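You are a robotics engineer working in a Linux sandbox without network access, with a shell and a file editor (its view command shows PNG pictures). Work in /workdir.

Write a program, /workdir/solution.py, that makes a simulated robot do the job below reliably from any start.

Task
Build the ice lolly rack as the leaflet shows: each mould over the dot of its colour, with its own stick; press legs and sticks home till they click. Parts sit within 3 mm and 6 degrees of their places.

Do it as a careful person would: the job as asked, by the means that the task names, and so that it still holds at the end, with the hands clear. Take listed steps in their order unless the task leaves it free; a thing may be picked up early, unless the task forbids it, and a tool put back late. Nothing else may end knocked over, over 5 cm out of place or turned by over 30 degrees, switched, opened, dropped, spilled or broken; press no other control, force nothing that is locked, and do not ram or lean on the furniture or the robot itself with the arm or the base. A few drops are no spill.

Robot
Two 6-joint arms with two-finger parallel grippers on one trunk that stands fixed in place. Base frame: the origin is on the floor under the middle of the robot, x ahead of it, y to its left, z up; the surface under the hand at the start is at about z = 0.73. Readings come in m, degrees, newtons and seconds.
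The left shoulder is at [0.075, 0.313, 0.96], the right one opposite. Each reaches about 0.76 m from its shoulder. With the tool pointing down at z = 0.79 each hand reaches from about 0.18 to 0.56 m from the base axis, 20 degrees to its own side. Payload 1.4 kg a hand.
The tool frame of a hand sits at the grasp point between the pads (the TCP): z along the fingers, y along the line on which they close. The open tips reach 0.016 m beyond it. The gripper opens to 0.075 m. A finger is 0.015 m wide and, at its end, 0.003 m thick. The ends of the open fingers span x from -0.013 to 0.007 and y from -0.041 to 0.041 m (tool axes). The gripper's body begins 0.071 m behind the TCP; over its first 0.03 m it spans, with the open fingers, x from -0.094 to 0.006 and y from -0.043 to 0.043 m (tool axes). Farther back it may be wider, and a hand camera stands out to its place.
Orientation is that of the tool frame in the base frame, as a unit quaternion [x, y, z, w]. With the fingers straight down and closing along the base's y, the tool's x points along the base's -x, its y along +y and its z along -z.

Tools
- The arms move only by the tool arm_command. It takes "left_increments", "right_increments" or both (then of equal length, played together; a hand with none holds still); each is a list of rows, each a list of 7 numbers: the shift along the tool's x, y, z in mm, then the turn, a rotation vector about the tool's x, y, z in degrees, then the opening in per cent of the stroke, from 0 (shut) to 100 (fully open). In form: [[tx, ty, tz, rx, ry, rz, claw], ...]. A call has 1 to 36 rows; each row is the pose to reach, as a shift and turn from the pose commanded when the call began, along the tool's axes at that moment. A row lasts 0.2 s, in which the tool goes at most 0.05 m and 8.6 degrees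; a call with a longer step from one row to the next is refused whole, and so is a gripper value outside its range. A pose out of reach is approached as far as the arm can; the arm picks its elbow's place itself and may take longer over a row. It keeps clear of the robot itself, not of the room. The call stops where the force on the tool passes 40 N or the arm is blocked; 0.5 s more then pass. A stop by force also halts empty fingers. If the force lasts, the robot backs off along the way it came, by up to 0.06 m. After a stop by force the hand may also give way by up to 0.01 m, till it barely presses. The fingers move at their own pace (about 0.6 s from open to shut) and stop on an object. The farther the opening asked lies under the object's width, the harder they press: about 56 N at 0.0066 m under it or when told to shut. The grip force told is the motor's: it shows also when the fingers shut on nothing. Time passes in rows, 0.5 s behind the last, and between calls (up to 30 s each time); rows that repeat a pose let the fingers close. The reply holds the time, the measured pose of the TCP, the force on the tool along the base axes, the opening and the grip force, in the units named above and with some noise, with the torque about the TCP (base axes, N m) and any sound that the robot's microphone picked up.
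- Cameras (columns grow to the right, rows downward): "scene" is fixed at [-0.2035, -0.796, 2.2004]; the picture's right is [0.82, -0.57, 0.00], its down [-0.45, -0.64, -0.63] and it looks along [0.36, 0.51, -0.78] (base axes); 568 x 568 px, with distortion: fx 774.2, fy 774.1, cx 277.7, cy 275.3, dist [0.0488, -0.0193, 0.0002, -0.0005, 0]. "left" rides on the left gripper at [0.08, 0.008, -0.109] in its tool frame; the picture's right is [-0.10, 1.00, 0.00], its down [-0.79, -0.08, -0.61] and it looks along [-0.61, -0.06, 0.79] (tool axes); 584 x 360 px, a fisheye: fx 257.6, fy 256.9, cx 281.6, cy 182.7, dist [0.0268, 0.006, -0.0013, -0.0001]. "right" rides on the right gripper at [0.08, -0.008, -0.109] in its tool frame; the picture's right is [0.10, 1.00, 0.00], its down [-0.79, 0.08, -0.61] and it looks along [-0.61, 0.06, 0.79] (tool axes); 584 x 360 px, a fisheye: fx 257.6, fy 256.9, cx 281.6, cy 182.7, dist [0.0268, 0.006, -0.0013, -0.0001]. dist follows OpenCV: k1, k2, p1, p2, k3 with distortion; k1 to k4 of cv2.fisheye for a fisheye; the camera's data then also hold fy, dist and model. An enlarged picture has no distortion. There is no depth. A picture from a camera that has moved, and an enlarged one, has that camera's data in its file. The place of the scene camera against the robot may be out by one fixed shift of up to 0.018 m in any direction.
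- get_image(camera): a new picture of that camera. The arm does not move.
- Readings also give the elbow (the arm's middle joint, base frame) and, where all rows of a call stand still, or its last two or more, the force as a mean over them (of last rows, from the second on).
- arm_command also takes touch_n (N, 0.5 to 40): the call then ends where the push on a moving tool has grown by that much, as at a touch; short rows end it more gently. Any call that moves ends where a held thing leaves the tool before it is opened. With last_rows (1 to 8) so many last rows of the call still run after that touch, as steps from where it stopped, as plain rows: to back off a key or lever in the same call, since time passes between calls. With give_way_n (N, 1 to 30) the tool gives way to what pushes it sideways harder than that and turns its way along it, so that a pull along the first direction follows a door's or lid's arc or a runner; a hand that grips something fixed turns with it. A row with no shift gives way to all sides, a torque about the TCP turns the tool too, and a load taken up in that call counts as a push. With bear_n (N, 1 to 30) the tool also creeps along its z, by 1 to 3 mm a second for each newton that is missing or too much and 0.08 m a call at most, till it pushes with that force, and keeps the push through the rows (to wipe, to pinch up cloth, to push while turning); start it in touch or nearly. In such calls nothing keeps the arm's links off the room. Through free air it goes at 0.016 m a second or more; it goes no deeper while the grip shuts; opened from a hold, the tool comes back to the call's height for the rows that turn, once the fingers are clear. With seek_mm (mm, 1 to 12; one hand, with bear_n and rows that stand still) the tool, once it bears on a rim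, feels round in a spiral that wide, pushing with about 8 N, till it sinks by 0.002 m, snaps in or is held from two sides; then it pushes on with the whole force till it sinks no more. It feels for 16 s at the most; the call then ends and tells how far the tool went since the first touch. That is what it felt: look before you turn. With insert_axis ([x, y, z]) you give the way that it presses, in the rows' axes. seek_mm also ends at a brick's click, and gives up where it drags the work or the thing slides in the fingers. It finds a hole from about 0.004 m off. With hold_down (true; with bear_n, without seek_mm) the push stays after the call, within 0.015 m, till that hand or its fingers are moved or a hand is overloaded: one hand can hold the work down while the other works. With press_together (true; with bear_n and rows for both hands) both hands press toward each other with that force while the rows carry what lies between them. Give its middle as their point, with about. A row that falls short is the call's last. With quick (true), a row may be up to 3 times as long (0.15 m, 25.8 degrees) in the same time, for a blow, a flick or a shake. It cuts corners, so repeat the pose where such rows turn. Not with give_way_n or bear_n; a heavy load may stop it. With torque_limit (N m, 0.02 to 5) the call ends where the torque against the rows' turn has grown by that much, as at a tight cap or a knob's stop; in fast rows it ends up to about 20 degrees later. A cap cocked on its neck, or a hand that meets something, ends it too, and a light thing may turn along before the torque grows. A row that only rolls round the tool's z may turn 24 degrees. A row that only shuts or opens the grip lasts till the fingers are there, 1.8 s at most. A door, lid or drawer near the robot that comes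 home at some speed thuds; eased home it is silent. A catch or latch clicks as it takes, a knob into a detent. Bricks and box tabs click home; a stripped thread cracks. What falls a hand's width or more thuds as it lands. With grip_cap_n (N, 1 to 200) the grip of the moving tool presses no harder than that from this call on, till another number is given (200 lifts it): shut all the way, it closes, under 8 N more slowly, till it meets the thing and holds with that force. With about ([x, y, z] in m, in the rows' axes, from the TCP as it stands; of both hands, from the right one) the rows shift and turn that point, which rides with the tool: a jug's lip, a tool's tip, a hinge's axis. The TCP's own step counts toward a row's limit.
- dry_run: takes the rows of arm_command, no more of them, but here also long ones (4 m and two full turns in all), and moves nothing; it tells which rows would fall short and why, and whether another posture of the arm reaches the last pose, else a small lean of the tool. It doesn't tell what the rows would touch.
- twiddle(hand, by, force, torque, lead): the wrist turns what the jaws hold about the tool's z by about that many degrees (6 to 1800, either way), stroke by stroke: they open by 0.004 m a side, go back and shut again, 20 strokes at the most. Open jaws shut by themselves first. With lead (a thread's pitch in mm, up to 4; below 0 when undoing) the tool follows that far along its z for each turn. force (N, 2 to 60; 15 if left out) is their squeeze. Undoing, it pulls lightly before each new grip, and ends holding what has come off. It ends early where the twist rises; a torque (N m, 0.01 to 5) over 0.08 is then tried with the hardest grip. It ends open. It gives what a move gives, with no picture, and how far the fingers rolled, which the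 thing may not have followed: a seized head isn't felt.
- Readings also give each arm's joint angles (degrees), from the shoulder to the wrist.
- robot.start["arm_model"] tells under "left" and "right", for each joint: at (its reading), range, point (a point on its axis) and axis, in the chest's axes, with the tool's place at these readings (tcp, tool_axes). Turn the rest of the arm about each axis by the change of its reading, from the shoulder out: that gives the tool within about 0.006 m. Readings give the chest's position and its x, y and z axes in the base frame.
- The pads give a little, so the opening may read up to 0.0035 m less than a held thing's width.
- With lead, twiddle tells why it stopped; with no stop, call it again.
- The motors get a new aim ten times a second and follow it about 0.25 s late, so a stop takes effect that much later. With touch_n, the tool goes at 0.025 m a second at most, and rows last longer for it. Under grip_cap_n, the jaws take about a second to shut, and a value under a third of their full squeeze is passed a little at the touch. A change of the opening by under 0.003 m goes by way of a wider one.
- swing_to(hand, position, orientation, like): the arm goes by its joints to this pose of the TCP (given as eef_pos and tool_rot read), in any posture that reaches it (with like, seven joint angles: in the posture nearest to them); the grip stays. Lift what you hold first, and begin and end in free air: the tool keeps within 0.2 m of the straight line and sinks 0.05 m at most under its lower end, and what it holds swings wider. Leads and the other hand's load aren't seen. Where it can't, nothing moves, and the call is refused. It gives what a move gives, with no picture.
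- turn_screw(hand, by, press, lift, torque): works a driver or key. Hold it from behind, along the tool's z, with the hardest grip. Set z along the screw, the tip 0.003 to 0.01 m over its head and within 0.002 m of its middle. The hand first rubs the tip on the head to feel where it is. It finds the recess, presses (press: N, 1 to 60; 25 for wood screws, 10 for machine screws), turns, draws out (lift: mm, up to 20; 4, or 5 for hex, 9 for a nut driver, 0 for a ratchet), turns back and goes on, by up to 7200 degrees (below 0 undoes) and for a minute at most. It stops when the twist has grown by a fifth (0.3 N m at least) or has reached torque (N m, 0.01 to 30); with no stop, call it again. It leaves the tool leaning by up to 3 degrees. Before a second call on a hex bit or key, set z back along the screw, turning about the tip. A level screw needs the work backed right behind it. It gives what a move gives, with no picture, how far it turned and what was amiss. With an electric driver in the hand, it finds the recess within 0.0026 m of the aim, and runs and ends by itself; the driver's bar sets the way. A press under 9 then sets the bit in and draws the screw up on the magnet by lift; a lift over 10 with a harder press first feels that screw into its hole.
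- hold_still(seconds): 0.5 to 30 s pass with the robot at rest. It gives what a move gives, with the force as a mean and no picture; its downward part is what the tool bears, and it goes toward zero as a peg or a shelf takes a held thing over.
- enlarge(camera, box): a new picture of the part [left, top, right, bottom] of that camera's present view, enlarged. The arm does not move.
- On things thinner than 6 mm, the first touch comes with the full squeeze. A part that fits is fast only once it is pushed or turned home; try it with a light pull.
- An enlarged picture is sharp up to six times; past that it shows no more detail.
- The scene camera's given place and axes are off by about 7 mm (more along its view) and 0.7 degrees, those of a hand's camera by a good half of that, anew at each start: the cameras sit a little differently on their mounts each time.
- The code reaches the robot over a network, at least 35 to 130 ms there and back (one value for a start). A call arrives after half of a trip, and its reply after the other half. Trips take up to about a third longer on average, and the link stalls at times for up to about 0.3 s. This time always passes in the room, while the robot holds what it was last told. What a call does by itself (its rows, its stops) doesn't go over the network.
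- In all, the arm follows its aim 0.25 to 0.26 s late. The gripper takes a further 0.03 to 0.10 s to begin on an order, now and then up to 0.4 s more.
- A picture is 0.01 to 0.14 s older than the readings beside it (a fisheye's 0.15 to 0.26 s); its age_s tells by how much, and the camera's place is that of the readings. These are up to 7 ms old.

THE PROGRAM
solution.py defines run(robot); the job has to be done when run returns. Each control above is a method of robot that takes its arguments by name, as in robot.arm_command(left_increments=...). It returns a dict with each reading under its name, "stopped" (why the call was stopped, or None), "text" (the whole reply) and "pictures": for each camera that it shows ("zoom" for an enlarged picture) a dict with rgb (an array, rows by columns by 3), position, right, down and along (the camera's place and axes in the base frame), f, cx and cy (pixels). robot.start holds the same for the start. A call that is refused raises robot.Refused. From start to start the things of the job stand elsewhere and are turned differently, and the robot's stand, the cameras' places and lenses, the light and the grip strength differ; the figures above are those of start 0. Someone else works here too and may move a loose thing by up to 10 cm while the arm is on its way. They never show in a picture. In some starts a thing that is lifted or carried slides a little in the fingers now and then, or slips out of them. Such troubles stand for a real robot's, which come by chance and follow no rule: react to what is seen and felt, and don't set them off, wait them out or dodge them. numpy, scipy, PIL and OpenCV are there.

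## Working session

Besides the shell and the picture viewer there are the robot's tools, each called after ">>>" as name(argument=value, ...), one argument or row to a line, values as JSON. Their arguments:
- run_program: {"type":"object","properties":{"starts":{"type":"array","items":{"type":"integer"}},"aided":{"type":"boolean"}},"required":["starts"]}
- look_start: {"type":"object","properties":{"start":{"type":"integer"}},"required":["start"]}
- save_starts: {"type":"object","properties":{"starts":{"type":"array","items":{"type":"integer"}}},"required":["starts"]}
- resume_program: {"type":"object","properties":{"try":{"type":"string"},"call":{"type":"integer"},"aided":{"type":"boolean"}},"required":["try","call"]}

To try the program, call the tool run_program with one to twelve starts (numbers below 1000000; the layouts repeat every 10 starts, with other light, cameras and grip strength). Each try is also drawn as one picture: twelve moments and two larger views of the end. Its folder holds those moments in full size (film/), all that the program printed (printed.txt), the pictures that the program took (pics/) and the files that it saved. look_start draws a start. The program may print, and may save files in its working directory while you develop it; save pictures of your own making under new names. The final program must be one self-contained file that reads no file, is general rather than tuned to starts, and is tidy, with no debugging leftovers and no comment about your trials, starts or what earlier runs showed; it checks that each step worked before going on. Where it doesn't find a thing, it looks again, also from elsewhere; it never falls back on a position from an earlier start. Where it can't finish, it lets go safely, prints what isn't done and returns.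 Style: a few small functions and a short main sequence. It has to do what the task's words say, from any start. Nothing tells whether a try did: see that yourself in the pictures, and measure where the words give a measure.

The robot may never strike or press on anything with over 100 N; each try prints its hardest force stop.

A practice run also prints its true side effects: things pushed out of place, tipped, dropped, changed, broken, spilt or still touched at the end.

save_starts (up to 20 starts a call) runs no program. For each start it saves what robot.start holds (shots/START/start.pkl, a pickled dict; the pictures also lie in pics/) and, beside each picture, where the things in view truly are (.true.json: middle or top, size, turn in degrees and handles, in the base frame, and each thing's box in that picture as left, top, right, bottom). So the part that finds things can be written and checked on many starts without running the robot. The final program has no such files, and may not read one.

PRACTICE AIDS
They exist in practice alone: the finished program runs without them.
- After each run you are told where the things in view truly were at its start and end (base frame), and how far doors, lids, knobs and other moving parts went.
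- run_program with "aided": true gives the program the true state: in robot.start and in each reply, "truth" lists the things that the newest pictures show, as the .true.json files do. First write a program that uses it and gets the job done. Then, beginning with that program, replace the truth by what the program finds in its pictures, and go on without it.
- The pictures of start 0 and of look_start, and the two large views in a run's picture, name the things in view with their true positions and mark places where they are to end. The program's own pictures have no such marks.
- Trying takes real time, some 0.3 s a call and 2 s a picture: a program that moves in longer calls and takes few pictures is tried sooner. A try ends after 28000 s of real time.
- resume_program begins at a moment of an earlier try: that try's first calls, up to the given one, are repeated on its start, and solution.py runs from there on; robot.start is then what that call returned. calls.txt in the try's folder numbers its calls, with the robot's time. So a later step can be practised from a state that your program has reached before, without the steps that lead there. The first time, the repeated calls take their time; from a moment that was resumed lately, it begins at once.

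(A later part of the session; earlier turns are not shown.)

```bash
cd /workdir && cat src/k_moves.py src/l_place.py src/m_main.py
```

```text
# ---------------------------------------------------------------- taking hold and letting go

SLIDE = np.array([4, 1.2, 4, 4, 8, 4])


def way_out(arm, T, opening, things, load=None):
    """Two poses by which the tool gets from T into free air, with a load of balls in its frame; or None."""
    back = -T[:3, 2]
    homeward = unit((carry(arm.footing(arm.errors), SHOULDER[arm.hand]) - T[:3, 3]) * (1, 1, 0))
    first = back if load is None else Z
    sides = unit(BEVELS[BEVELS[:, 2] >= 0] + 0.15 * Z)
    plain = [(0.035 * first, 0.03 * then) for then in (first, Z, unit(Z + homeward))]
    winding = [(far * way, 0.06 * then) for way in (first, back, unit(back + Z), *sides) for far in (0.012, 0.03, 0.06)
               for then in (Z, unit(Z + homeward), back)]
    for legs in (np.array(plain), np.array(winding)):
        share = np.array([0, 0.08, 0.2, 0.35, 0.5, 0.65, 0.8, 1])[:, None]
        shifts = np.concatenate([share * legs[:, :1], legs[:, :1] + share[2:] * legs[:, 1:]], 1)
        poses = shifted(T, shifts)
        q, spare = arm.solve(poses)
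        bodies = [arm.balls(q, opening)] + ([] if load is None else [carry_balls(poses, load)])
        good, roomy = (spare > 1).all(1), 0
        for balls in bodies:
            space = clearance(balls, things + arm.stand, arm.other.balls(), 0.015)
            good &= (space >= np.minimum(space[:, :1], 0.003) - 0.0006).all(1) & (space[:, -1] > 0.006)
            roomy += np.sqrt(space.clip(0)).mean(1)
        if good.any():
            k = np.argmax(np.where(good, roomy + 0.02 * unit(legs[:, 0]) @ first, -1))
            return poses[k, [len(share) - 1, -1]]


def withdraw(arm):
    """Draw the hand, with what it holds, into free air."""
    load = arm.load and carry_balls(arm.in_hand, arm.load.shape.balls)
    way = way_out(arm, arm.tool, max(arm.opening, arm.width), arm.room.things(arm.load), load)
    arm.trace([shifted(arm.tool, 0.04 * Z) if arm.load else backed(arm.tool, 0.04)] if way is None else way, 0.009)


def let_go(arm, wider=0.009):
    """Open the fingers a little and draw the hand away."""
    arm.set_opening(arm.width + wider)
    arm.load.pose = arm.load.goal if arm.load.done else arm.tool @ arm.in_hand
    arm.load = None
    withdraw(arm)


def held_match(arm, views):
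    """The best match for the load, which may have slid or turned between the pads."""
    part, pad, things = arm.load, pose(PAD_POINT), arm.room.things(arm.load)
    moves = step_of(inv(arm.in_hand) @ pad @ SMALL_STEPS @ inv(pad) @ arm.in_hand) / 0.01 * SLIDE[:, None]
    turns = np.array([0, 1, -1, 2.5, -2.5, 4.5, -4.5, 7, -7]) * min(10, 0.6 / part.shape.radius)
    slid = [arm.tool @ pad @ nudge((x, 0, z, 0, turn, 0)) @ inv(pad) @ arm.in_hand
            for x, z in ((0, 0), (0, 8), (8, 0), (-8, 0)) for turn in turns]
    match = best_fit(part.shape, part.look, slid[:3], views, moves.T @ moves, things, (0.006, 0.012))
    if match.score < 0.78:
        match = better(match, best_fit(part.shape, part.look, slid[3:], views, moves.T @ moves, things, enough=0.8))
    if match.score < 0.55 and len(views) > 2 and not part.shape.rim:
        middle = carry(part.pose, part.shape.middle)
        starts = guesses(part.shape, part.look, views, ANY_TURNS[:3000], middle - 0.04, middle + 0.04, 8)
        match = better(match, best_fit(part.shape, part.look, starts, views, [8] * 6, things))
    return match


def watch(arm, sharp, *more):
    """Measure how the load lies in the hand, to so many metres. Returns the pictures, which show more points too."""
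    part, views = arm.load, []
    points = np.vstack([part.shape.points(arm.tool @ arm.in_hand), *more])
    own = arm.look(widened(points, 0.015))
    for view in chain([own], islice(close_views(arm.other, points, part, 0.04, 0.15, [own]), 4)):
        views.append(view)
        match = held_match(arm, views)
        note("watch", match.score, 1e3 * match.blur(part.shape.points(match.pose)), step_of(inv(arm.tool) @ match.pose @ inv(arm.in_hand)), arm.width, view=view, draw=[(match.pose, part.shape)])
        if match.score > 0.78 and match.blur(part.shape.points(match.pose)) < sharp:
            break
    if match.score < 0.45:
        if arm.width < 0.001:
            arm.lose()
        raise Trouble(f"the {part.name} is not seen well in the hand")
    arm.in_hand = inv(arm.tool) @ match.pose
    return views


def grasp(arm, part, grip, width, way_in, square):
    """Go to a part, see just where it is, and shut the fingers on it. square is the grip without its skew."""
    planned = part.pose
    arm.travel(arm.solve(way_in[1])[0])
    view = arm.look(part.shape.points(planned, 0.014))
    T, score, *_ = best_fit(part.shape, part.look, [planned], [view], [1.5] * 6, arm.room.things(part), (0.005, 0.008), 0.7)
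    note("pre-grasp", score, step_of(inv(planned) @ T), view=view, draw=[(T, part.shape)])
    if score < 0.4:
        raise Trouble(f"the {part.name} is no longer where it was")
    arm.trace([T @ inv(planned) @ way_in[0], T @ grip], 0.007)
    there = arm.settle(T @ grip, 0.0012)
    miss, opening = step_of(inv(arm.tool) @ T @ grip), arm.opening
    if there:
        arm.set_opening(0)
    note("gripped", miss, arm.width, width)
    if not there or abs(arm.width - width) > 0.005:
        arm.set_opening(opening)
        arm.trace(T @ inv(planned) @ way_in, 0.007)
        raise Trouble(f"the fingers have missed the {part.name}")
    arm.load, arm.in_hand = part, nudge(miss * (1, 0, 1, 0, 1, 0)) @ inv(square)
    return T @ inv(planned)


def pick_up(arm, part, numbers):
    """Pick a part up with a grip. Returns False, with nothing touched, if there is no way to it."""
    arm.other.park()
    things = arm.room.things(part)
    (grip, square), (width, _), _ = part.kind.grips.make(numbers * np.array([[1] * 7, [1] * 5 + [0] * 2]))
    opening, T = opening_for(width, numbers), part.pose @ grip
    way_in = way_out(arm, T, opening, things + [(part.pose, part.shape)])
    lift = way_out(arm, T, width, things if part.failures < 2 else arm.room.fixed, carry_balls(inv(grip), part.shape.balls))
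    if way_in is None or lift is None:
        return False
    arm.set_opening(opening)
    try:
        arm.route(arm.solve(way_in[1])[0], 0.02)
    except NoWay:
        return False
    arm.trace(grasp(arm, part, grip, width, way_in, square) @ lift, 0.009)
    return True


def fetch(room, part):
    """Pick the part up in the way that suits the rest of its journey best. A hard one is left for later at first."""
    options, grips = [], part.kind.grips
    for arm in room.arms:
        numbers, costs = pick_grips(arm, part, room.things(part))
        able = np.flatnonzero(costs < (10 if part.failures else 2.5))[:40]
        if len(able):
            T, width, _ = grips.make(numbers[able] * (1, 1, 1, 1, 1, 0, 0))
            onward = place_costs(arm, part, T, width).min(0)
            if (costs[able] + onward).min() > costs[0] + 2.5:
                after = onward_costs(arm.other, part)
                onward = np.minimum(onward, [(grips.beside(*grip) + after).min() for grip in zip(T, width)])
            options += zip(costs[able] + onward, [arm] * len(able), numbers[able])
    for cost, arm, numbers in sorted(options, key=lambda option: option[0])[:20]:
        note("try", arm.hand, cost, numbers)
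        if cost < 20 and pick_up(arm, part, numbers):
            return arm
    raise NoWay(f"neither hand can get at the {part.name}")


def hand_over(giver, grip, width, T):
    """Pass the load at the pose T to the other hand, which takes it with a grip; not so if it has slid in the fingers."""
    taker, part, before = giver.other, giver.load, giver.in_hand
    if clearance(giver.balls(giver.solve(T @ inv(before))[0])[None], [], taker.balls(), 0.1)[0] < 0.1:
        taker.park()
    giver.travel(giver.solve(T @ inv(before))[0])
    taker.set_opening(width + 0.012)
    watch(giver, 0.0016)
    far, angle = gap(before, giver.in_hand)
    if far > 0.004 or angle > 6:
        return giver
    part.pose = giver.tool @ giver.in_hand
    grasp(taker, part, grip, width, np.array([backed(part.pose @ grip, by) for by in (0.03, 0.06)]), grip)
    let_go(giver, 0.012)
    return taker


def ready_hand(arm):
    """Pass the load from hand to hand till it is held so that it can go into its place."""
    part, grips = arm.load, arm.load.kind.grips
    for _ in range(7):
        grip, width = inv(arm.in_hand), arm.width + 0.001
        own = place_costs(arm, part, grip[None], np.array([width])).min()
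        passed = grips.beside(grip, width) + onward_costs(arm.other, part) if own > 3 else np.zeros(0)
        better = [k for k in np.argsort(passed)[:30] if passed[k] < (own - 0.5 if own < 10 else 20)]
        meetings = ((k, meeting(arm, grips.T[k], grips.width[k])) for k in better)
        k, T = next(((k, T) for k, T in meetings if T is not None), (None, None))
        note("own", arm.hand, own, "pass", None if k is None else (passed[k], grips.width[k], step_of(grips.T[k]), step_of(T)))
        if T is None and own < 10:
            return arm
        if T is None:
            break
        arm = hand_over(arm, grips.T[k], grips.width[k], T)
        dump(arm.room, "passed " + part.name)
    raise NoWay(f"the {part.name} can't be brought into a fitting grip")


def put_down(arm):
    """Lay the load on a free spot of the board."""
    room, shape = arm.room, arm.load.shape
    arm.other.park()
    poses = ANY_WAY_UP[room.random.integers(len(ANY_WAY_UP), size=9000)] @ pose(-shape.middle)
    height = -shape.points(poses)[..., 2].min(1)
    poses = shifted(poses, np.c_[room.random.uniform((-0.16, -0.4), (0.05, 0.4), (len(poses), 2)), height + BOARD_Z / 1000 + 0.001])
    keep = np.flatnonzero(arm.solve(shifted(poses, 0.05 * Z) @ inv(arm.in_hand))[1] > 3)
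    keep = keep[np.argsort(height[keep])[:1500]]
    space = clearance(carry_balls(poses[keep], shape.balls), room.things(arm.load)[len(GROUND):], most=0.04)
    cost = pose_costs(arm, poses[keep] @ inv(arm.in_hand), arm.width + 0.009, room.things(arm.load))
    T = poses[keep[np.argmin(cost + 100 * height[keep] + 0.05 / space.clip(0.001))]] @ inv(arm.in_hand)
    arm.travel(arm.solve(shifted(T, 0.05 * Z))[0])
    arm.trace([T], 0.007)
    let_go(arm)


# ---------------------------------------------------------------- putting a part in its place

CORNERS = np.array([(1, 1), (-1, -1), (1, -1), (-1, 1)])
FINGERTIP = np.array([0.002, 0, 0.016])
LEVEL = X + Y


def held_at(arm, shift, turn=(0, 0, 0)):
    """The tool's pose with the load's nose shifted from its place, and the load turned about the nose."""
    nose = arm.load.kind.nose
    return arm.load.goal @ pose(nose + shift, turn) @ pose(-nose) @ inv(arm.in_hand)


def offset(arm, y=0.0):
    """How far the load's nose, or a point beside it, is from its place."""
    point = arm.load.kind.nose + y * Y
    return carry(inv(arm.load.goal) @ arm.tool @ arm.in_hand, point) - point


def height(arm):
    """How far the higher end of the load is above its place."""
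    return max(offset(arm, side * arm.load.kind.span)[2] for side in (1, -1))


def push(arm, T, force, rows):
    arm.push(T, carry(arm.in_hand, arm.load.kind.nose), arm.load.goal[:3, :3] @ force, rows)


def raised(arm, level):
    """The tool's pose with the load lifted straight up till its nose is at least that far above its place."""
    return shifted(arm.tool, max(level - offset(arm)[2], 0) * Z)


def leaning(kind, corner):
    """The shift and the turn with which a part starts toward a corner of its seat."""
    return np.r_[-kind.aside * corner, 0], np.r_[kind.tilt * corner[::-1] * (-1, 1), 0]


def easy_corners(arm):
    """The corners of the seat, those first toward which the arm tilts the load most easily."""
    kind, poses = arm.load.kind, []
    for corner in CORNERS:
        aside, turn = leaning(kind, corner)
        poses += [held_at(arm, aside + level * Z, turn) for level in (kind.snug, kind.entry + 0.008)]
    return CORNERS[np.argsort(pose_costs(arm, np.array(poses), arm.width, arm.room.things(arm.load)).reshape(4, 2).sum(1))]


def line_up(arm):
    """Hold the load over its place and measure both. Tells if the load is about where it was thought to be."""
    room, part, before = arm.room, arm.load, arm.in_hand
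    q, spare = arm.solve(held_at(arm, (part.kind.entry + 0.022) * Z))
    if clearance(arm.balls(q)[None], [], arm.other.balls(), 0.04)[0] < 0.035:
        arm.other.park()
    arm.travel(q)
    views = watch(arm, 0.0012, part.surroundings)
    if not sight_seat(room, part.onto, views):
        find_rack(arm.other)
        raise Trouble(f"the {part.onto.name} is no longer where it was")
    arm.in_hand = inv(arm.tool) @ held_match(arm, views).pose
    note("in hand", step_of(arm.in_hand @ inv(before)))
    if place_costs(arm, part, inv(arm.in_hand)[None], np.array([arm.width]))[0, 0] > 13:
        raise Trouble(f"the {part.name} has slid in the fingers")
    return length(part.shape.points(arm.in_hand) - part.shape.points(before)).max() < 0.015


def lower_in(arm):
    """Let the load's thin end, if it has one, down into its seat. Tells if nothing was in the way."""
    kind = arm.load.kind
    if kind.entry > kind.snug:
        above = held_at(arm, (kind.entry + 0.007) * Z)
        arm.trace([raised(arm, kind.entry + 0.007), above], 0.006)
        arm.settle(above, 0.001)
        arm.trace([held_at(arm, (kind.entry - 0.01) * Z)], 0.004)
        show("entered", arm)
        if height(arm) > kind.entry - 0.005:
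            return False
        arm.trace([held_at(arm, (kind.snug + 0.005 if kind.snug else 0.001) * Z)], 0.007)
        show("lowered", arm)
    return True


def feel_in(arm, corner, tap):
    """Set the tilted load down beside its place, draw it across till it sinks, and right it. Tells if it is in."""
    kind = arm.load.kind
    aside, turn = leaning(kind, corner)
    over = held_at(arm, aside + tap + (kind.snug + 0.005) * Z, turn)
    arm.trace([raised(arm, kind.snug + 0.005), over], 0.006)
    arm.settle(over, 0.0006)
    show("over", arm)
    arm.trace([shifted(over, -0.008 * Z)], 0.0025)
    show("low", arm)
    for share in (1, 0, -0.6, -1.2, -1.8) if aside.any() else ():
        for _ in range(3):
            now, aim, before = offset(arm), share * aside + tap, height(arm)
            push(arm, held_at(arm, aim + (now[2] - 0.0015) * Z, turn), 250 * (aim - now) * LEVEL - 2.2 * Z, 3)
            show("feel %g" % share, arm)
            if not 0.6 * kind.snug < height(arm) < before - 0.001:
                break
        if height(arm) < 0.6 * kind.snug:
            break
    push(arm, held_at(arm, offset(arm) - 0.0015 * Z), -2.2 * Z, 6 if aside.any() else 3)
    show("upright", arm)
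    return height(arm) < 0.6 * kind.snug


def press_home(arm, due):
    """Press the load down, harder and harder till so many clicks have been heard."""
    for force in (3, 5, 8, 12, 17):
        if length(offset(arm) * LEVEL) > 0.003:
            break
        push(arm, held_at(arm, offset(arm) * Z), -force * Z, 4)
        show("press %g" % force, arm)
        if arm.room.clicks >= due and (height(arm) < 0.003 or force > 4):
            break


def put_in(arm):
    """Bring the load into its place and let go of it there."""
    room, part, kind = arm.room, arm.load, arm.load.kind
    costs = place_costs(arm, part, inv(arm.in_hand)[None], np.array([arm.width]))[:, 0]
    arm.in_hand = arm.in_hand @ HALF_TURNS[costs.argmin()]
    for attempt in range(4):
        if not line_up(arm):
            continue
        dump(room, "above " + part.name)
        due, corner = room.clicks + max(room.missing_clicks, 0) + kind.clicks, easy_corners(arm)[attempt % 2]
        if lower_in(arm) and (not kind.snug or any(feel_in(arm, corner, tap) or kind.clicks and room.clicks >= due for tap in kind.taps)):
            press_home(arm, due)
        part.clicked = kind.clicks and room.clicks >= due
        part.done = part.clicked or height(arm) < 0.0035
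        push(arm, arm.tool, -1.0 * Z, 4)
        show("relaxed", arm)
        if part.done:
            return let_go(arm)
        arm.trace([raised(arm, kind.entry + 0.02)], 0.006)
    raise Trouble(f"the {part.name} does not go into its place")


def placed_match(room, part, views):
    """The best match for a part in its place, or on the way into it."""
    starts = [shifted(part.goal, level * Z) for level in (0, 0.006, 0.012)]
    return best_fit(part.shape, part.look, starts, views, [2, 2, 3, 3, 3, 3], room.things(part), (0.005,), 0.72)


def sits(room, part, views):
    """Whether the pictures show the part in its place."""
    sight_seat(room, part.onto, views)
    match = placed_match(room, part, views)
    far, angle = gap(match.pose, part.goal)
    for view in views: note("sits", part.name, match.score, step_of(inv(part.goal) @ match.pose), view=view, draw=[(match.pose, part.shape)])
    return match.score > 0.4 and far < 0.003 and angle < 6


def placed_views(room, part, count):
    """Pictures from close by of a part's place."""
    points = np.vstack([part.shape.points(part.goal), part.surroundings])
    return list(islice(close_views(nearer_arm(room, part.goal[:3, 3]), points, part), count))


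def press_on(room, part):
    """Press on the top of a part in the rack with the fingertips, till no click is missing."""
    top = part.shape.corners[:, 2].max() * Z
    seen = placed_match(room, part, placed_views(room, part, 2))
    spot, goal = carry(seen.pose if seen.score > 0.5 else part.goal, top), carry(part.goal, top)
    poses = shifted(ANY_TURNS[ANY_TURNS[:, 2, 2] < -0.7], spot) @ pose(-FINGERTIP)
    arms = [arm for arm in room.arms if not arm.load]
    costs = np.array([sum(pose_costs(arm, shifted(poses, level * Z), 0.003, room.things()) for level in (0.007, 0.04))
                      + 8 * (1 + poses[:, 2, 2]) for arm in arms])
    if costs.min() > 10:
        raise NoWay(f"no finger reaches the top of the {part.name}")
    which, k = np.unravel_index(costs.argmin(), costs.shape)
    arm, T = arms[which], poses[k]
    arm.other.park()
    arm.set_opening(0.003)
    arm.travel(arm.solve(shifted(T, 0.04 * Z))[0])
    arm.trace([shifted(T, 0.005 * Z)], 0.007)
    arm.settle(shifted(T, 0.005 * Z), 0.0007)
    arm.trace([shifted(T, -0.002 * Z)], 0.0025)
    for side, down in ((0, 4), (0, 8), (0, 12), (1.5, 6), (-1.5, 6), (0, 17)):
        if room.missing_clicks > 0 and gap(arm.tool, T)[0] < 0.012:
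            arm.push(shifted(T, goal - spot), FINGERTIP, side * Y - down * Z, 4)
            note("  press on", part.name, side, down, (carry(arm.tool, FINGERTIP) - goal) * 1e3, room.missing_clicks)
    part.clicked = part.clicked or room.missing_clicks <= 0
    arm.push(arm.tool, FINGERTIP, -0.5 * Z, 3)
    arm.trace([shifted(arm.tool, 0.04 * Z)], 0.008)


def secure(room):
    """Press on the parts that have not clicked, or may have popped out, till no click is missing."""
    for part in sorted((part for part in room.parts if part.done and part.kind.clicks), key=lambda part: part.clicked):
        if room.missing_clicks > 0:
            with contextlib.suppress(NoWay):
                press_on(room, part)


# ---------------------------------------------------------------- the job

def take_stock(room):
    """Calibrate the arms, read the dots and find the parts. Returns the steps of the leaflet."""
    find_base(room)
    views = []
    for arm in room.arms:
        calibrate_arm(arm)
        views += survey(arm)
    steps = leaflet_steps(dot_colours(views))
    room.fixed, room.parts = GROUND + WOODWORK + PALE_THINGS, sum(steps, [])
    find_parts(room, views)
    note([(part.name, round(float(part.score), 2)) for part in room.parts])
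    dump(room, "surveyed")
    return steps


def bring(room, part):
    """Take a part from wherever it is to its place, and see that it sits there."""
    arm, missing = next((arm for arm in room.arms if arm.load is part), None), room.missing_clicks
    if arm is None:
        locate(room, part)
        arm = fetch(room, part)
        dump(room, "held " + part.name)
    put_in(ready_hand(arm))
    points = widened(np.vstack([part.shape.points(part.goal), part.surroundings]), 0.015)
    if room.missing_clicks > missing or not sits(room, part, [arm.look(points) for arm in room.arms]):
        secure(room)
        find_rack(nearer_arm(room, part.goal[:3, 3]))
        part.done = sits(room, part, placed_views(room, part, 3))
    if not part.done:
        raise Trouble(f"the {part.name} does not sit in its place")
    dump(room, "done " + part.name)


def get_clear(room, keep):
    """After a step that failed, bring the hands into free air, and lay down what they hold unless it is to be kept."""
    for arm in sorted(room.arms, key=lambda arm: arm.load is not None):
        with contextlib.suppress(Trouble):
            if arm.load and (arm.load.done or arm.other.load):
                let_go(arm)
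            elif arm.room_for(arm.q[None], 0.02)[0] < 0.012:
                withdraw(arm)
            if arm.load and not keep:
                put_down(arm)


def do_step(room, parts):
    """Fit the parts of one step. One that makes trouble is tried again, after the others unless it is in a hand."""
    waiting = [part for part in parts if part.onto and part.onto.done and not part.done]
    while waiting:
        part = waiting.pop(0)
        note("=====", part.name, part.failures)
        try:
            secure(room) if part.failures else None
            bring(room, part)
        except Trouble as trouble:
            print(f"{trouble}.")
            note("TROUBLE", trouble)
            part.failures += 1
            get_clear(room, keep=part.failures % 3 > 0)
            if part.failures < 9 and not part.done:
                waiting.insert(0 if any(arm.load for arm in room.arms) else len(waiting), part)


def build(room, steps):
    for step in steps:
        do_step(room, step)
        secure(room)
        if not any(part.done for part in step) or (len(step) < 3 and not all(part.done for part in step)):
            return


def run(robot):
    room = Room(robot)
    try:
        build(room, take_stock(room))
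    except Trouble as trouble:
        print(f"{trouble}.")
    get_clear(room, keep=False)
    for arm in room.arms:
        with contextlib.suppress(Trouble):
            arm.park()
    missing = [part.name for part in room.parts if not part.done] if room.parts else ["all parts"]
    print("Not in place: " + ", ".join(missing) + "." if missing else "The rack is built.")
    if room.missing_clicks > 0:
        print(f"{room.missing_clicks} of the legs and sticks did not click home.")
```

```bash
cd /workdir && cat exp/devlog.py exp/b70.py build.sh lg.sh dev2.py rp.py dev.py; ls runs; ls runs/021_start30 | head -30
```

```text
import pickle, time, traceback, os, json
np.set_printoptions(precision=2,suppress=True,linewidth=170)
BUDGET=[9e9]; _N=[0]; _ROOM=[None]; LOG=open('log.txt','w')
def note(*a,view=None,draw=()):
    f=lambda x: '%.4g'%x if isinstance(x,float) else str(x)
    tag=''
    if view is not None:
        from PIL import Image
        im=view.rgb.copy()
        for T,s in [d for d in draw if d[0] is not None]:
            for p in outline(view,s,T)[1]: cv2.circle(im,tuple(np.rint(p*16).astype(int)),14,(255,0,255),-1,cv2.LINE_AA,4)
        _N[0]+=1; tag='[%03d]'%_N[0]; Image.fromarray(im).save('n%03d.jpg'%_N[0],quality=88)
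    r=_ROOM[0]; print('#%d t%.0f r%.0f c%.0f'%(r.robot.n,r.reply['t'],time.time()-r.robot.t0,time.process_time()) if r else '',*map(f,a),tag,file=LOG,flush=True)
class Logged:
    def __init__(self, robot):
        self._r=robot; self.start=robot.start; self.Refused=robot.Refused; self.n=0; self.t0=time.time(); self.f=open('replies.txt','w'); self.tf=open('truth.jsonl','w')
    def __getattr__(self,name):
        def f(**k):
            if time.time()-self.t0>BUDGET[0]: raise TimeoutError('budget')
            r=getattr(self._r,name)(**k); self.n+=1
            if name in('get_image','enlarge') and r.get('truth'): print(json.dumps([self.n,r['truth']],default=str),file=self.tf,flush=True)
            if 'heard' in r['text']: note('   HEARD',[l for l in r['text'].splitlines() if l.startswith('heard')])
            short={a:(b if not a.endswith('increments') else (len(b),b[-1])) for a,b in k.items()}
            print('##',self.n,name,short,'\n',r['text'] if name not in('get_image','enlarge') else '',file=self.f,flush=True)
            return r
        return f
def show(tag,arm):
    r=arm.room.reply
    note('  ',tag,(offset(arm)*1e3).round(1),'h%.1f'%(height(arm)*1e3),turn_of(inv(arm.load.goal)@arm.tool@arm.in_hand).round(1),r[arm.hand+'_force'],'c%d'%arm.room.clicks)
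def dump(room,name):
    d=dict(robot_pose=room.robot_pose,clicks=room.clicks,reply={k:v for k,v in room.reply.items() if k!='pictures'},n=room.robot.n,
      arms=[dict({k:v for k,v in a.__dict__.items() if k not in('room','load')},load=room.parts.index(a.load) if a.load else None) for a in room.arms],
      parts=[{k:v for k,v in p.__dict__.items() if k not in('kind','shape','onto')} for p in room.parts])
    for a in d['arms']:
        v=copy.copy(a['fisheye']); v.smooth=v.depth=v.rgb=None; v.maps={}; a['fisheye']=v.__dict__
    pickle.dump(d,open('state_%04d_%s.pkl'%(room.robot.n,name.replace(' ','_')),'wb'))
def restore(robot,path):
    d=pickle.load(open(path,'rb'))
    room=Room.__new__(Room); room.robot=robot; room.reply={**d['reply']}; room.random=np.random.default_rng(0); room.clicks=d.get('clicks',0); room.robot_pose=d['robot_pose']; robot.n=d['n']
    room.fixed=GROUND+WOODWORK+PALE_THINGS; room.arms=[]; room.steps=leaflet_steps(list(COLOURS)); room.parts=sum(room.steps,[])
    if len(d['parts'])==16:
        for p,s in zip(room.parts[1:],d['parts']): p.pose,p.score=s['pose'],s['score']
    else:
        for p,s in zip(room.parts,d['parts']): p.__dict__.update(s)
    for s in d['arms']:
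        a=Arm.__new__(Arm); a.__dict__.update(s); a.room=room; v=View.__new__(View); v.__dict__.update(s['fisheye']); a.fisheye=v; a.load=None if s['load'] is None else room.parts[s['load']]; room.arms.append(a); a.__dict__.setdefault('aim',tool_of(a.hand,room.reply)); a.__dict__.setdefault('in_hand',None); a.__dict__.setdefault('swivel',a.read[0])
    _ROOM[0]=room
    return room
_run=run; _init=Room.__init__
def _init2(self,robot): _init(self,robot); _ROOM[0]=self
Room.__init__=_init2
def run(robot):
    try: _run(Logged(robot))
    except Exception: traceback.print_exc(file=LOG); LOG.flush(); print('CRASH')
BUDGET[0]=70*60
#!/bin/bash
# usage: build.sh files...  -> solution.py
cd /workdir; cat src/[a-y]_*.py > lib.py; cat lib.py "$@" > solution.py; python3 -m py_compile solution.py
#!/bin/bash
# lg.sh run from to : compact log
awk -v a=$2 -v b=$3 '{n=substr($1,2)+0; if(n>=a&&n<=b){$2="";$3="";$4=""; print}}' runs/$1/log.txt | sed -E 's/np.float64//g; s/([0-9]\.[0-9]{2})[0-9]+/\1/g; s/ +/ /g' | awk '{k=$0; sub(/\[[0-9][0-9][0-9]\]$/,"",k); if(k!=p) print; p=k}' | cut -c1-${4:-130}
from dev import *
import lib, io, re, time
exec(open('/workdir/exp/devlog.py').read().split("def restore")[0].replace("LOG=open('log.txt','w')","LOG=sys.stdout"))
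exec("def restore"+open('/workdir/exp/devlog.py').read().split("def restore")[1].split("_run=run")[0])
class R0:
    Refused=RuntimeError; n=0; t0=0
def state(run,pat,k=0):
    f=sorted(glob.glob(f'/workdir/runs/{run}/state_*{pat}*.pkl'))[k]; return restore(R0(),f)
"""views of a recorded run, rebuilt with the run's calibration"""
from dev2 import *
from t21 import parse
class Rec:
    def __init__(s,run):
        s.run=run; s.room=state(run,'surveyed'); s.R={d['n']:d for d in parse(f'/workdir/runs/{run}/replies.txt')}
        pics=[p for p in sorted(glob.glob(f'/workdir/runs/{run}/pics/*.png'),key=lambda p:int(os.path.basename(p).split('_')[0])) if not os.path.basename(p).startswith('000')]
        s.pics=dict(zip([n for n,d in s.R.items() if d['name'] in('get_image','enlarge')],pics))
    def goto(s,n):
        while 'left_eef_pos' not in s.R[n]: n-=1
        s.room.reply=s.R[n]
        for a in s.room.arms: a.aim=tool_of(a.hand,s.R[n]); a.swivel=a.read[0]
    def arm(s,n): return s.room.arms[s.R[n]['args']['camera']=='right']
    def view(s,n): s.goto(n); return s.arm(n).view_of(loadpic(s.pics[n]))
from lib import *
import json, pickle, glob, os, sys
from PIL import Image
np.set_printoptions(precision=2,suppress=True,linewidth=170)
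def loadpic(p):
    d=json.load(open(p[:-4]+'.json')); d['rgb']=np.array(Image.open(p).convert('RGB')); return d
def save(p,a): Image.fromarray(np.ascontiguousarray(a).astype(np.uint8)).save(p)
def rect(v,O,u,w,ur,wr,s=4,grid=10):
    """plane O + a*u + b*w ; a to the right, b up; ranges in mm"""
    a=np.arange(ur[0]*s,ur[1]*s)/s; b=np.arange(wr[1]*s,wr[0]*s,-1)/s
    P=np.array(O)+a[None,:,None]*np.array(u)/1e3+b[:,None,None]*np.array(w)/1e3
    px=v.pixels(P).astype(np.float32); im=cv2.remap(v.rgb,px[...,0],px[...,1],cv2.INTER_CUBIC)
    if grid:
        o=im.copy()
        for g in range(-1000,1000,grid):
            x=int((g-ur[0])*s); y=int((wr[1]-g)*s)
            cv2.line(o,(x,0),(x,9999),(0,0,255),1); cv2.line(o,(0,y),(9999,y),(0,0,255),1)
        im=cv2.addWeighted(im,.78,o,.22,0)
        for g in range(-1000,1000,grid*2):
            x=int((g-ur[0])*s); y=int((wr[1]-g)*s)
            cv2.putText(im,str(g),(x+1,10),0,.35,(255,0,0)); cv2.putText(im,str(g),(1,y-1),0,.35,(255,0,0))
    return im
def tile(ims,cols):
    h=max(i.shape[0] for i in ims); w=max(i.shape[1] for i in ims); rows=-(-len(ims)//cols)
    o=np.zeros((h*rows,w*cols,3),np.uint8)
    for k,i in enumerate(ims): o[k//cols*h:k//cols*h+i.shape[0],k%cols*w:k%cols*w+i.shape[1]]=i
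    return o
def draw(v,items,scale=1,col=(255,0,255)):
    im=cv2.resize(v.rgb,None,fx=scale,fy=scale,interpolation=cv2.INTER_CUBIC)
    for T,shape in items:
        _,px,n,_=outline(v,shape,T)
        for p in (px+.5)*scale-.5: cv2.circle(im,tuple(np.rint(p*16).astype(int)),12,col,-1,cv2.LINE_AA,4)
    return im
class FakeRobot:
    Refused=RuntimeError
    def __init__(self,start): self.start=start
def mkview(d):
    v=View.__new__(View); v.__dict__.update(d); v.maps={}
    if v.smooth is None: v.smooth=cv2.GaussianBlur(v.rgb.astype(np.float32),(0,0),.8); v.depth=v.depth.astype(np.float32)
    return v
def load(i,run='011'):
    d=pickle.load(open(f'/workdir/runs/{run}_start{10+i}/data.pkl','rb')); room=Room(FakeRobot(d['start'])); room.robot_pose=d['robot_pose']
    for a,s in zip(room.arms,d['arms']): a.__dict__.update(s)
    room.fixed=GROUND+WOODWORK+PALE_THINGS
    room.views=[mkview(v) for h,v in d['views']]; room.fingers=[(h,mkview(v),T,w) for h,v,T,w in d['fingers']]
    tr={}
    for f in glob.glob(f'/workdir/shots/{i}/pics/*.true.json'):
        for t in json.load(open(f))['things']: tr[(t['name'],tuple(t['centre']))]=t
    c=[t for t in tr.values() if t['name']=='rack plate'][0]['centre']; room.origin=np.array([c[0]+.125,c[1],.759])
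    room.truth=[dict(t,at=np.array(t['centre'])-room.origin) for t in tr.values()]
    return room
def plot(series,title='',size=(400,300)):
    im=np.full((size[1],size[0],3),255,np.uint8); P=np.vstack([np.c_[x,y] for x,y in series]); lo,hi=P.min(0),P.max(0); rng=np.random.default_rng(0)
    f=lambda p:np.rint([20,size[1]-20]+(p-lo)/(hi-lo+1e-9)*[size[0]-40,40-size[1]]).astype(int)
    z=f(np.zeros(2)); cv2.line(im,(int(z[0]),0),(int(z[0]),999),(200,200,200)); cv2.line(im,(0,int(z[1])),(999,int(z[1])),(200,200,200))
    for x,y in series:
        c=tuple(int(a) for a in rng.integers(0,220,3)); p=f(np.c_[x,y]); cv2.polylines(im,[p],False,c,1,cv2.LINE_AA)
        for q in p: cv2.circle(im,tuple(map(int,q)),2,c,-1)
    cv2.putText(im,f'{title} x {lo[0]:.2f}..{hi[0]:.2f} y {lo[1]:.2f}..{hi[1]:.2f}',(5,12),0,.42,(0,0,0)); return im
002_start1
003_start1
004_start6
005_start9
006_start10
007_start10
008_start10
008_start11
009_start10
009_start11
010_start10
010_start11
010_start12
010_start13
010_start14
010_start15
010_start16
010_start17
010_start18
010_start19
011_start10
011_start11
011_start12
011_start13
011_start14
011_start15
011_start16
011_start17
011_start18
011_start19
012_start9
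013_start7
014_start7
015_start7
016_start7
017_start7
018_start7
019_start20
019_start22
019_start23
019_start24
019_start25
019_start26
019_start27
019_start29
020_start1
020_start2
020_start3
020_start4
021_start30
021_start31
021_start32
021_start33
021_start34
021_start35
021_start36
021_start37
021_start38
021_start39
calls.txt
film
film.png
log.txt
n001.jpg
n002.jpg
n003.jpg
n004.jpg
n005.jpg
n006.jpg
n007.jpg
n008.jpg
n009.jpg
n010.jpg
n011.jpg
n012.jpg
n013.jpg
n014.jpg
n015.jpg
n016.jpg
n017.jpg
n018.jpg
n019.jpg
n020.jpg
n021.jpg
n022.jpg
n023.jpg
n024.jpg
n025.jpg
n026.jpg
```

```bash
cd /workdir && for s in 30 31 32 33 35 36 37 38 39; do echo "== $s"; grep -E "TROUBLE|=====" runs/021_start$s/log.txt | awk '{$3="";$4=""; print}' | sed -E 's/ +/ /g; s/=====/>/; s/TROUBLE/!/' | tr '\n' ';' | cut -c1-2200; echo; done
```

```text
== 30
#145 t202 > pan 0;#213 t345 > leg 0;#253 t411 > leg 0;#380 t627 > plate 0;#483 t803 > red mould 0;#514 t858 ! the plate is no longer where it was;#514 t858 > red mould 1;#526 t874 ! the plate is no longer where it was;#526 t874 > red mould 2;#538 t888 ! the plate is no longer where it was;#545 t908 > orange mould 0;#709 t1195 > yellow mould 0;#849 t1459 > green mould 0;#971 t1668 > blue mould 0;#1084 t1878 > purple mould 0;#1136 t1958 > red mould 3;#1257 t2180 > red stick 0;#1401 t2436 > orange stick 0;#1409 t2454 ! neither hand can get at the orange stick;#1409 t2454 > yellow stick 0;#1438 t2510 ! the yellow stick has slid in the fingers;#1438 t2510 > yellow stick 1;

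== 31
#145 t200 > pan 0;#224 t357 > leg 0;#274 t436 > leg 0;#323 t534 > plate 0;#430 t709 > red mould 0;#471 t799 > orange mould 0;#508 t865 > yellow mould 0;#573 t962 > green mould 0;#592 t1015 ! the fingers have missed the green mould;#592 t1015 > blue mould 0;#603 t1040 ! neither hand can get at the blue mould;#603 t1040 > purple mould 0;#636 t1115 ! the fingers have missed the purple mould;#636 t1115 > purple mould 1;#734 t1270 > green mould 1;#776 t1354 > blue mould 1;#792 t1393 ! the fingers have missed the blue mould;#792 t1393 > blue mould 2;#806 t1420 ! the fingers have missed the blue mould;#806 t1420 > blue mould 3;#918 t1615 > red stick 0;#929 t1642 ! the red stick is no longer where it was;#929 t1642 > orange stick 0;#936 t1652 ! neither hand can get at the orange stick;#936 t1652 > yellow stick 0;#1036 t1817 ! the yellow stick is not seen well in the hand;#1036 t1817 > yellow stick 1;#1100 t1948 ! the yellow stick is not seen well in the hand;#1100 t1948 > yellow stick 2;#1116 t1985 ! the yellow stick is not seen well in the hand;#1123 t2008 > green stick 0;#1206 t2156 ! something holds the left arm back;#1207 t2158 > green stick 1;#1272 t2282 ! the green stick is not seen well in the hand;#1272 t2282 > green stick 2;

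== 32
#141 t188 > pan 0;#237 t360 > leg 0;#282 t435 > leg 0;#326 t524 > plate 0;#374 t600 > red mould 0;#390 t646 ! the red mould is no longer where it was;#390 t646 > orange mould 0;#429 t732 > yellow mould 0;#444 t762 ! the fingers have missed the yellow mould;#444 t762 > green mould 0;#467 t816 ! the fingers have missed the green mould;#467 t816 > blue mould 0;#518 t936 > purple mould 0;#557 t1021 ! the right arm was stopped: stopped in row 5 (right hand): the arm was blocked; the commanded pose is now the measured one;#558 t1023 > purple mould 1;#561 t1043 ! something holds the right arm back;#562 t1046 > purple mould 2;#630 t1173 ! the right arm was stopped: stopped in row 5 (right hand): the arm was blocked; the commanded pose is now the measured one;#638 t1195 > red mould 1;#713 t1338 ! the plate is no longer where it was;#713 t1338 > red mould 2;#771 t1446 ! the plate is no longer where it was;#777 t1462 > yellow mould 1;

== 33
#142 t192 > pan 0;#189 t299 > leg 0;#239 t382 > leg 0;#283 t455 > plate 0;#380 t621 > red mould 0;#413 t677 ! the plate is no longer where it was;#413 t677 > red mould 1;#425 t692 ! the plate is no longer where it was;#425 t692 > red mould 2;#507 t828 > orange mould 0;#523 t855 ! neither hand can get at the orange mould;#523 t855 > yellow mould 0;#558 t926 > green mould 0;#584 t978 ! the right arm finds no free way;#584 t978 > green mould 1;#667 t1099 > blue mould 0;#709 t1162 > purple mould 0;#730 t1217 ! the fingers have missed the purple mould;#730 t1217 > orange mould 1;#750 t1271 ! something holds the left arm back;#750 t1271 > orange mould 2;#751 t1274 ! the left arm was stopped: stopped in row 10 (left hand): the force on the tool passed its limit at 44 N (the readings are from after the stop); the commanded pose is now the measured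 one;#752 t1277 > purple mould 1;#771 t1322 ! the purple mould is no longer where it was;#771 t1322 > orange mould 3;#773 t1326 ! something holds the left arm back;#773 t1326 > purple mould 2;#850 t1463 ! the plate is no longer where it was;#857 t1481 > orange mould 4;#860 t1487 ! the right arm was stopped: stopped in row 13 (right hand): the held thing left the tool; the commanded pose is now the measured one;#860 t1487 > purple mould 3;#993 t1726 ! the fingers have missed the purple mould;#993 t1726 > orange mould 5;#1038 t1807 ! something holds the left arm back;#1038 t1807 > purple mould 4;#1096 t1915 ! something holds the left arm back;#1096 t1915 > orange mould 6;#1135 t1987 ! something holds the left arm back;#1135 t1987 > purple mould 5;#1183 t2078 ! the fingers have missed the purple mould;#1183 t2078 > orange mould 7;#1189 t2093 ! something holds the left arm back;#1189 t2093 > purple mould 6;

== 35
#147 t205 > pan 0;#185 t304 ! the pan is no longer where it was;#185 t304 > pan 1;#195 t325 ! the pan has slid in the fingers;#195 t325 > pan 2;#212 t353 ! the pan is no longer where it was;#219 t371 > pan 3;#265 t438 > leg 0;#313 t513 > leg 0;#359 t589 > plate 0;#470 t766 > red mould 0;#512 t832 > orange mould 0;#529 t882 ! the orange mould is no longer where it was;#529 t882 > yellow mould 0;#580 t981 > green mould 0;#638 t1092 > blue mould 0;#654 t1122 ! the fingers have missed the blue mould;#654 t1122 > purple mould 0;#687 t1184 ! the fingers have missed the purple mould;#688 t1186 > purple mould 1;#746 t1280 > orange mould 1;#893 t1523 > blue mould 1;#906 t1545 ! the fingers have missed the blue mould;#906 t1545 > blue mould 2;#921 t1570 ! the fingers have missed the blue mould;#921 t1570 > blue mould 3;#937 t1596 ! the fingers have missed the blue mould;#937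 t1596 > blue mould 4;#952 t1622 ! the fingers have missed the blue mould;#952 t1622 > blue mould 5;#966 t1644 ! the fingers have missed the blue mould;#966 t1644 > blue mould 6;#981 t1668 ! the fingers have missed the blue mould;#981 t1668 > blue mould 7;#1016 t1719 ! the plate is no longer where it was;#1016 t1719 > blue mould 8;#1093 t1842 > red stick 0;#1168 t1977 ! the red stick is not seen well in the hand;#1168 t1977 > red stick 1;#1238 t2111 ! the red mould is no longer where it was;#1238 t2111 > red stick 2;#1265 t2166 ! the red mould is no longer where it was;#1272 t2188 > orange stick 0;#1366 t2346 ! the orange stick is not seen well in the hand;#1366 t2346 > orange stick 1;

== 36
#143 t199 > pan 0;#178 t286 > leg 0;#227 t368 > leg 0;#279 t454 > plate 0;#329 t535 > red mould 0;#439 t726 > orange mould 0;#493 t832 > yellow mould 0;#537 t915 > green mould 0;#552 t946 ! the fingers have missed the green mould;#552 t946 > blue mould 0;#566 t972 ! the fingers have missed the blue mould;#566 t972 > purple mould 0;#671 t1144 > green mould 1;#687 t1173 ! the fingers have missed the green mould;#687 t1173 > blue mould 1;#765 t1321 > green mould 2;#803 t1388 ! the plate is no longer where it was;#810 t1409 > green mould 3;#859 t1501 ! the plate is no longer where it was;#859 t1501 > green mould 4;#881 t1537 > red stick 0;#993 t1722 ! the red stick is not seen well in the hand;#993 t1722 > red stick 1;#1009 t1759 ! the red stick is not seen well in the hand;#1009 t1759 > red stick 2;#1025 t1794 ! the red stick is not seen well in the hand;#1031 t1814 > orange stick 0;#1119 t1983 ! the orange mould is no longer where it was;#1119 t1983 > orange stick 1;#1188 t2115 ! the orange mould is no longer where it was;#1188 t2115 > orange stick 2;#1213 t2165 ! the orange mould is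 no longer where it was;#1220 t2185 > yellow stick 0;#1330 t2372 ! the yellow stick is not seen well in the hand;#1330 t2372 > yellow stick 1;#1346 t2405 ! the yellow stick is not seen well in the hand;#1346 t2405 > yellow stick 2;

== 37
#140 t187 > pan 0;#166 t264 ! the pan has slid in the fingers;#166 t264 > pan 1;#183 t289 ! the pan is no longer where it was;#184 t291 > pan 2;#207 t330 ! the pan is no longer where it was;#214 t350 > pan 3;#259 t427 > leg 0;#334 t553 > leg 0;#375 t618 > plate 0;#516 t861 > red mould 0;#636 t1086 > orange mould 0;#756 t1304 > yellow mould 0;#854 t1465 > green mould 0;#866 t1498 ! the right arm finds no free way;#866 t1498 > blue mould 0;#927 t1617 > purple mould 0;#1032 t1806 > green mould 1;#1084 t1909 ! the plate is no longer where it was;#1084 t1909 > green mould 2;#1096 t1925 ! the plate is no longer where it was;#1103 t1945 > green mould 3;#1208 t2118 > red stick 0;#1369 t2386 ! the red stick does not sit in its place;#1369 t2386 > orange stick 0;#1470 t2554 ! the orange stick is not seen well in the hand;#1470 t2554 > orange stick 1;#1487 t2591 ! the orange stick is not seen well in the hand;#1487 t2591 > orange stick 2;

== 38
#147 t206 > pan 0;#196 t315 > leg 0;#241 t386 > leg 0;#287 t477 > plate 0;#362 t610 > red mould 0;#378 t643 ! the fingers have missed the red mould;#378 t643 > orange mould 0;#386 t654 ! neither hand can get at the orange mould;#386 t654 > yellow mould 0;#443 t790 > green mould 0;#564 t1014 > blue mould 0;#584 t1071 ! the fingers have missed the blue mould;#585 t1074 > purple mould 0;#638 t1175 ! the right arm was stopped: stopped in row 5 (right hand): the arm was blocked; the commanded pose is now the measured one;#639 t1177 > purple mould 1;#641 t1186 ! the right arm finds no free way;#642 t1200 > purple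 mould 2;#692 t1293 ! the left arm was stopped: stopped in row 5 (left hand): the arm was blocked (hand on something outside); the commanded pose is now the measured one;#696 t1305 > purple mould 3;#737 t1373 > red mould 1;#754 t1407 ! the fingers have missed the red mould;#754 t1407 > orange mould 1;#770 t1442 ! the fingers have missed the orange mould;#770 t1442 > blue mould 1;#847 t1599 > red mould 2;#864 t1634 ! the fingers have missed the red mould;#864 t1634 > orange mould 2;#871 t1644 ! neither hand can get at the orange mould;#871 t1644 > red mould 3;#977 t1821 > orange mould 3;#984 t1832 ! neither hand can get at the orange mould;#984 t1832 > orange mould 4;#990 t1840 ! neither hand can get at the orange mould;#990 t1840 > orange mould 5;#997 t1851 ! neither hand can get at the orange mould;#997 t1851 > orange mould 6;#1004 t1862 ! neither hand can get at the orange mould;#1004 t1862 > orange mould 7;#1023 t1897 ! the fingers have missed the orange mould;#1024 t1899 > orange mould 8;#1032 t1912 ! neither hand can get at the orange mould;#1032 t1912 > red stick 0;#1050 t1961 ! the fingers have missed the red stick;#1050 t1961 > yellow stick 0;#1148 t2128 ! the yellow stick is not seen well in the hand;#1148 t2128 > yellow stick 1;#1212 t2255 ! the yellow stick is not seen well in the hand;#1212 t2255 > yellow stick 2;#1228 t2290 ! the yellow stick is not seen well in the hand;#1235 t2312 > green stick 0;#1326 t2469 ! the green stick is not seen well in the hand;#1326 t2469 > green stick 1;

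== 39
```

```bash
cd /workdir && grep -h "gripped" runs/021_start3*/log.txt | awk '{$2="";$3="";$4=""; print}' | sed -E 's/ +/ /g' | wc -l; for s in 30 31 32 33 35 36 37 38 39; do grep -B3 "TROUBLE the fingers have missed" runs/021_start$s/log.txt | grep -E "gripped|pre-grasp|TROUBLE" | awk -v s=$s '{$2="";$3="";$4=""; print s, $0}' | sed -E 's/ +/ /g; s/TROUBLE the fingers have missed the/!/' ; done | cut -c1-130
```

```text
158
31 #589 pre-grasp 0.8372 [ 1.81 -2.31 0.14 -0.29 -0.28 1.12] [101]
31 #590 gripped [ 6.39 0.29 0.47 0.12 0.53 -0.15] 0.0358 0.0225
31 #592 ! green mould
31 #630 pre-grasp 0.9464 [ 0.05 -0.36 -0.03 0.52 -0.11 -0.22] [107]
31 #634 gripped [ 0.51 1.04 -0.1 -0.07 0.21 -0.03] 0.0466 0.0385
31 #636 ! purple mould
31 #789 pre-grasp 0.7904 [ 0.13 1.24 0.56 -0.28 -0.27 -0.01] [133]
31 #790 gripped [ 4.67 -3. 4.16 0.31 0.38 -0.39] 0.0547 0.0385
31 #792 ! blue mould
31 #803 pre-grasp 0.7554 [ 1.11 -0.6 -0.69 -0.12 -0.14 0.07] [135]
31 #804 gripped [14.01 -9.89 7.45 0.72 1.15 -0.57] 0.0556 0.0385
31 #806 ! blue mould
32 #441 pre-grasp 0.9544 [ 0.1 0.17 0.74 0.11 -0.24 -0.1 ] [068]
32 #442 gripped [ 2.41 -2.9 5.99 0.07 0.38 -0.37] 0.0361 0.0225
32 #444 ! yellow mould
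32 #459 pre-grasp 0.952 [ 0.94 -0.4 -0.43 0.11 -0.55 0.11] [070]
32 #465 gripped [-3.21 0.2 -1.95 -0.27 -0.34 -0.04] 0.0284 0.0225
32 #467 ! green mould
33 #727 pre-grasp 0.9487 [ 1.78 -0.22 -0.13 -0.33 -0.03 0.58] [112]
33 #728 gripped [ 4.41 -4.49 -0.99 0.32 0.91 -0.34] 0.0346 0.0225
33 #730 ! purple mould
33 #990 pre-grasp 0.8498 [-0.8 -0.82 0.31 -0.2 0.25 1.13] [132]
33 #991 gripped [ 4.16 3.01 12.69 -0.22 1.26 -0.95] 0.0518 0.0385
33 #993 ! purple mould
33 #1180 pre-grasp 0.9091 [-0.06 -1.08 -0.04 0.2 0.65 0.18] [138]
33 #1181 gripped [13.72 -7.58 21.55 2.94 3.92 -0.06] 0.0518 0.0385
33 #1183 ! purple mould
35 #651 pre-grasp 0.9599 [ 0.17 -0.57 0.17 0.52 -0.56 -0.06] [103]
35 #652 gripped [ 3.43 -2.12 4.65 0.24 0.12 -0.21] 0.036 0.0225
35 #654 ! blue mould
35 #684 pre-grasp 0.9412 [ 0.41 0.21 0.07 1.92 -0.46 -0.59] [108]
35 #685 gripped [ 1.82 6.1 0.61 -0.39 0.31 0.73] 0.0349 0.0225
35 #687 ! purple mould
35 #903 pre-grasp 0.8519 [ 0.39 -0.47 -0.03 -0.42 -0.69 -0.58] [154]
35 #904 gripped [ 4.62 0.12 6.36 0.12 0.35 -0.3 ] 0.0362 0.0225
35 #906 ! blue mould
35 #918 pre-grasp 0.9519 [ 0.75 -0.28 -0.06 -0.31 -0.44 0.36] [156]
35 #919 gripped [ 3.98 -2.44 7.3 0.3 0.42 -0.29] 0.0353 0.0225
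35 #921 ! blue mould
35 #934 pre-grasp 0.9413 [ 0.73 -1.69 0.03 -0.31 -0.57 -0.48] [158]
35 #935 gripped [ 4.5 -2.82 5.99 0.31 0.96 -0.21] 0.0364 0.0225
35 #937 ! blue mould
35 #949 pre-grasp 0.9932 [ 0.98 0.55 -0.2 0.2 -0.69 0.27] [160]
35 #950 gripped [ 1.49 -2.05 6.97 -0.23 0.3 -0.31] 0.0364 0.0225
35 #952 ! blue mould
35 #963 pre-grasp 0.8055 [ 0.86 -1.01 0.29 -0.51 -0.68 -0.72] [162]
35 #964 gripped [ 4.04 -1.23 5.35 0.05 0.45 -0.3 ] 0.0372 0.0225
35 #966 ! blue mould
35 #978 pre-grasp 0.9669 [ 0.51 0.04 0.28 -0.2 -0.43 -0.49] [164]
35 #979 gripped [ 3.43 -3.29 5.93 0.38 0.22 -0.19] 0.036 0.0225
35 #981 ! blue mould
36 #549 pre-grasp 0.9189 [ 0.68 -0.42 -0.05 0.26 -0.43 0.18] [080]
36 #550 gripped [ 1.14 -3.17 6.79 -0.29 0.3 -0.16] 0.0351 0.0225
36 #552 ! green mould
36 #563 pre-grasp 0.6151 [-0.49 0.65 0.6 0.76 0.36 0.63] [082]
36 #564 gripped [ 4.02 0.73 5.05 -0.13 0.52 -0.55] 0.0518 0.0365
36 #566 ! blue mould
36 #684 pre-grasp 0.9292 [ 0.37 0.68 -0.26 0.18 -0.17 0.37] [097]
36 #685 gripped [ 0.31 0.47 6.11 -0.25 -0.28 -0.07] 0.0373 0.0225
36 #687 ! green mould
38 #375 pre-grasp 0.8519 [ 1.24 0.1 1.14 -0.48 0.17 -0.12] [052]
38 #376 gripped [ 4.79 -2.01 5.73 0.24 0.53 -0.35] 0.0531 0.0385
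38 #378 ! red mould
38 #581 pre-grasp 0.8281 [ 0.22 -2.21 1.03 1.1 -0.94 -0.48] [087]
38 #582 gripped [-6.47 -2.9 -1.99 0.16 -0.15 0. ] 0.0417 0.0225
38 #584 ! blue mould
38 #751 pre-grasp 0.8946 [ 0.98 0.41 -0.14 -0.37 -0.44 -0.17] [109]
38 #752 gripped [ 3.76 -1.59 7.48 0.14 0.31 -0.68] 0.0507 0.0385
38 #754 ! red mould
38 #766 pre-grasp 0.7592 [ 0.56 -0.32 0.01 -0.39 0.05 -0.17] [112]
38 #767 gripped [ 6.57 -1.96 2.16 0.24 -0.01 -0. ] 0.0677 0.0485
38 #770 ! orange mould
38 #861 pre-grasp 0.9064 [-0.11 -0.73 0.68 -0.85 0.03 -0.06] [138]
38 #862 gripped [ 5.66 -2.22 3.75 0.1 0.45 -0.46] 0.0544 0.0385
38 #864 ! red mould
38 #1015 pre-grasp 0.7637 [ 2.09 -0.71 0.89 -0.75 -0.2 0.08] [160]
38 #1021 gripped [-0.58 1.48 -0.11 -0.07 -0.22 0.01] 0 0.0485
38 #1023 ! orange mould
38 #1047 pre-grasp 0.8907 [-1.1 0.19 -0.67 -0.06 -0.11 0.1 ] [164]
38 #1048 gripped [-5.98 -3.28 -3.97 0.54 -0.93 -0.27] 0.0286 0.0105
38 #1050 ! red stick
```

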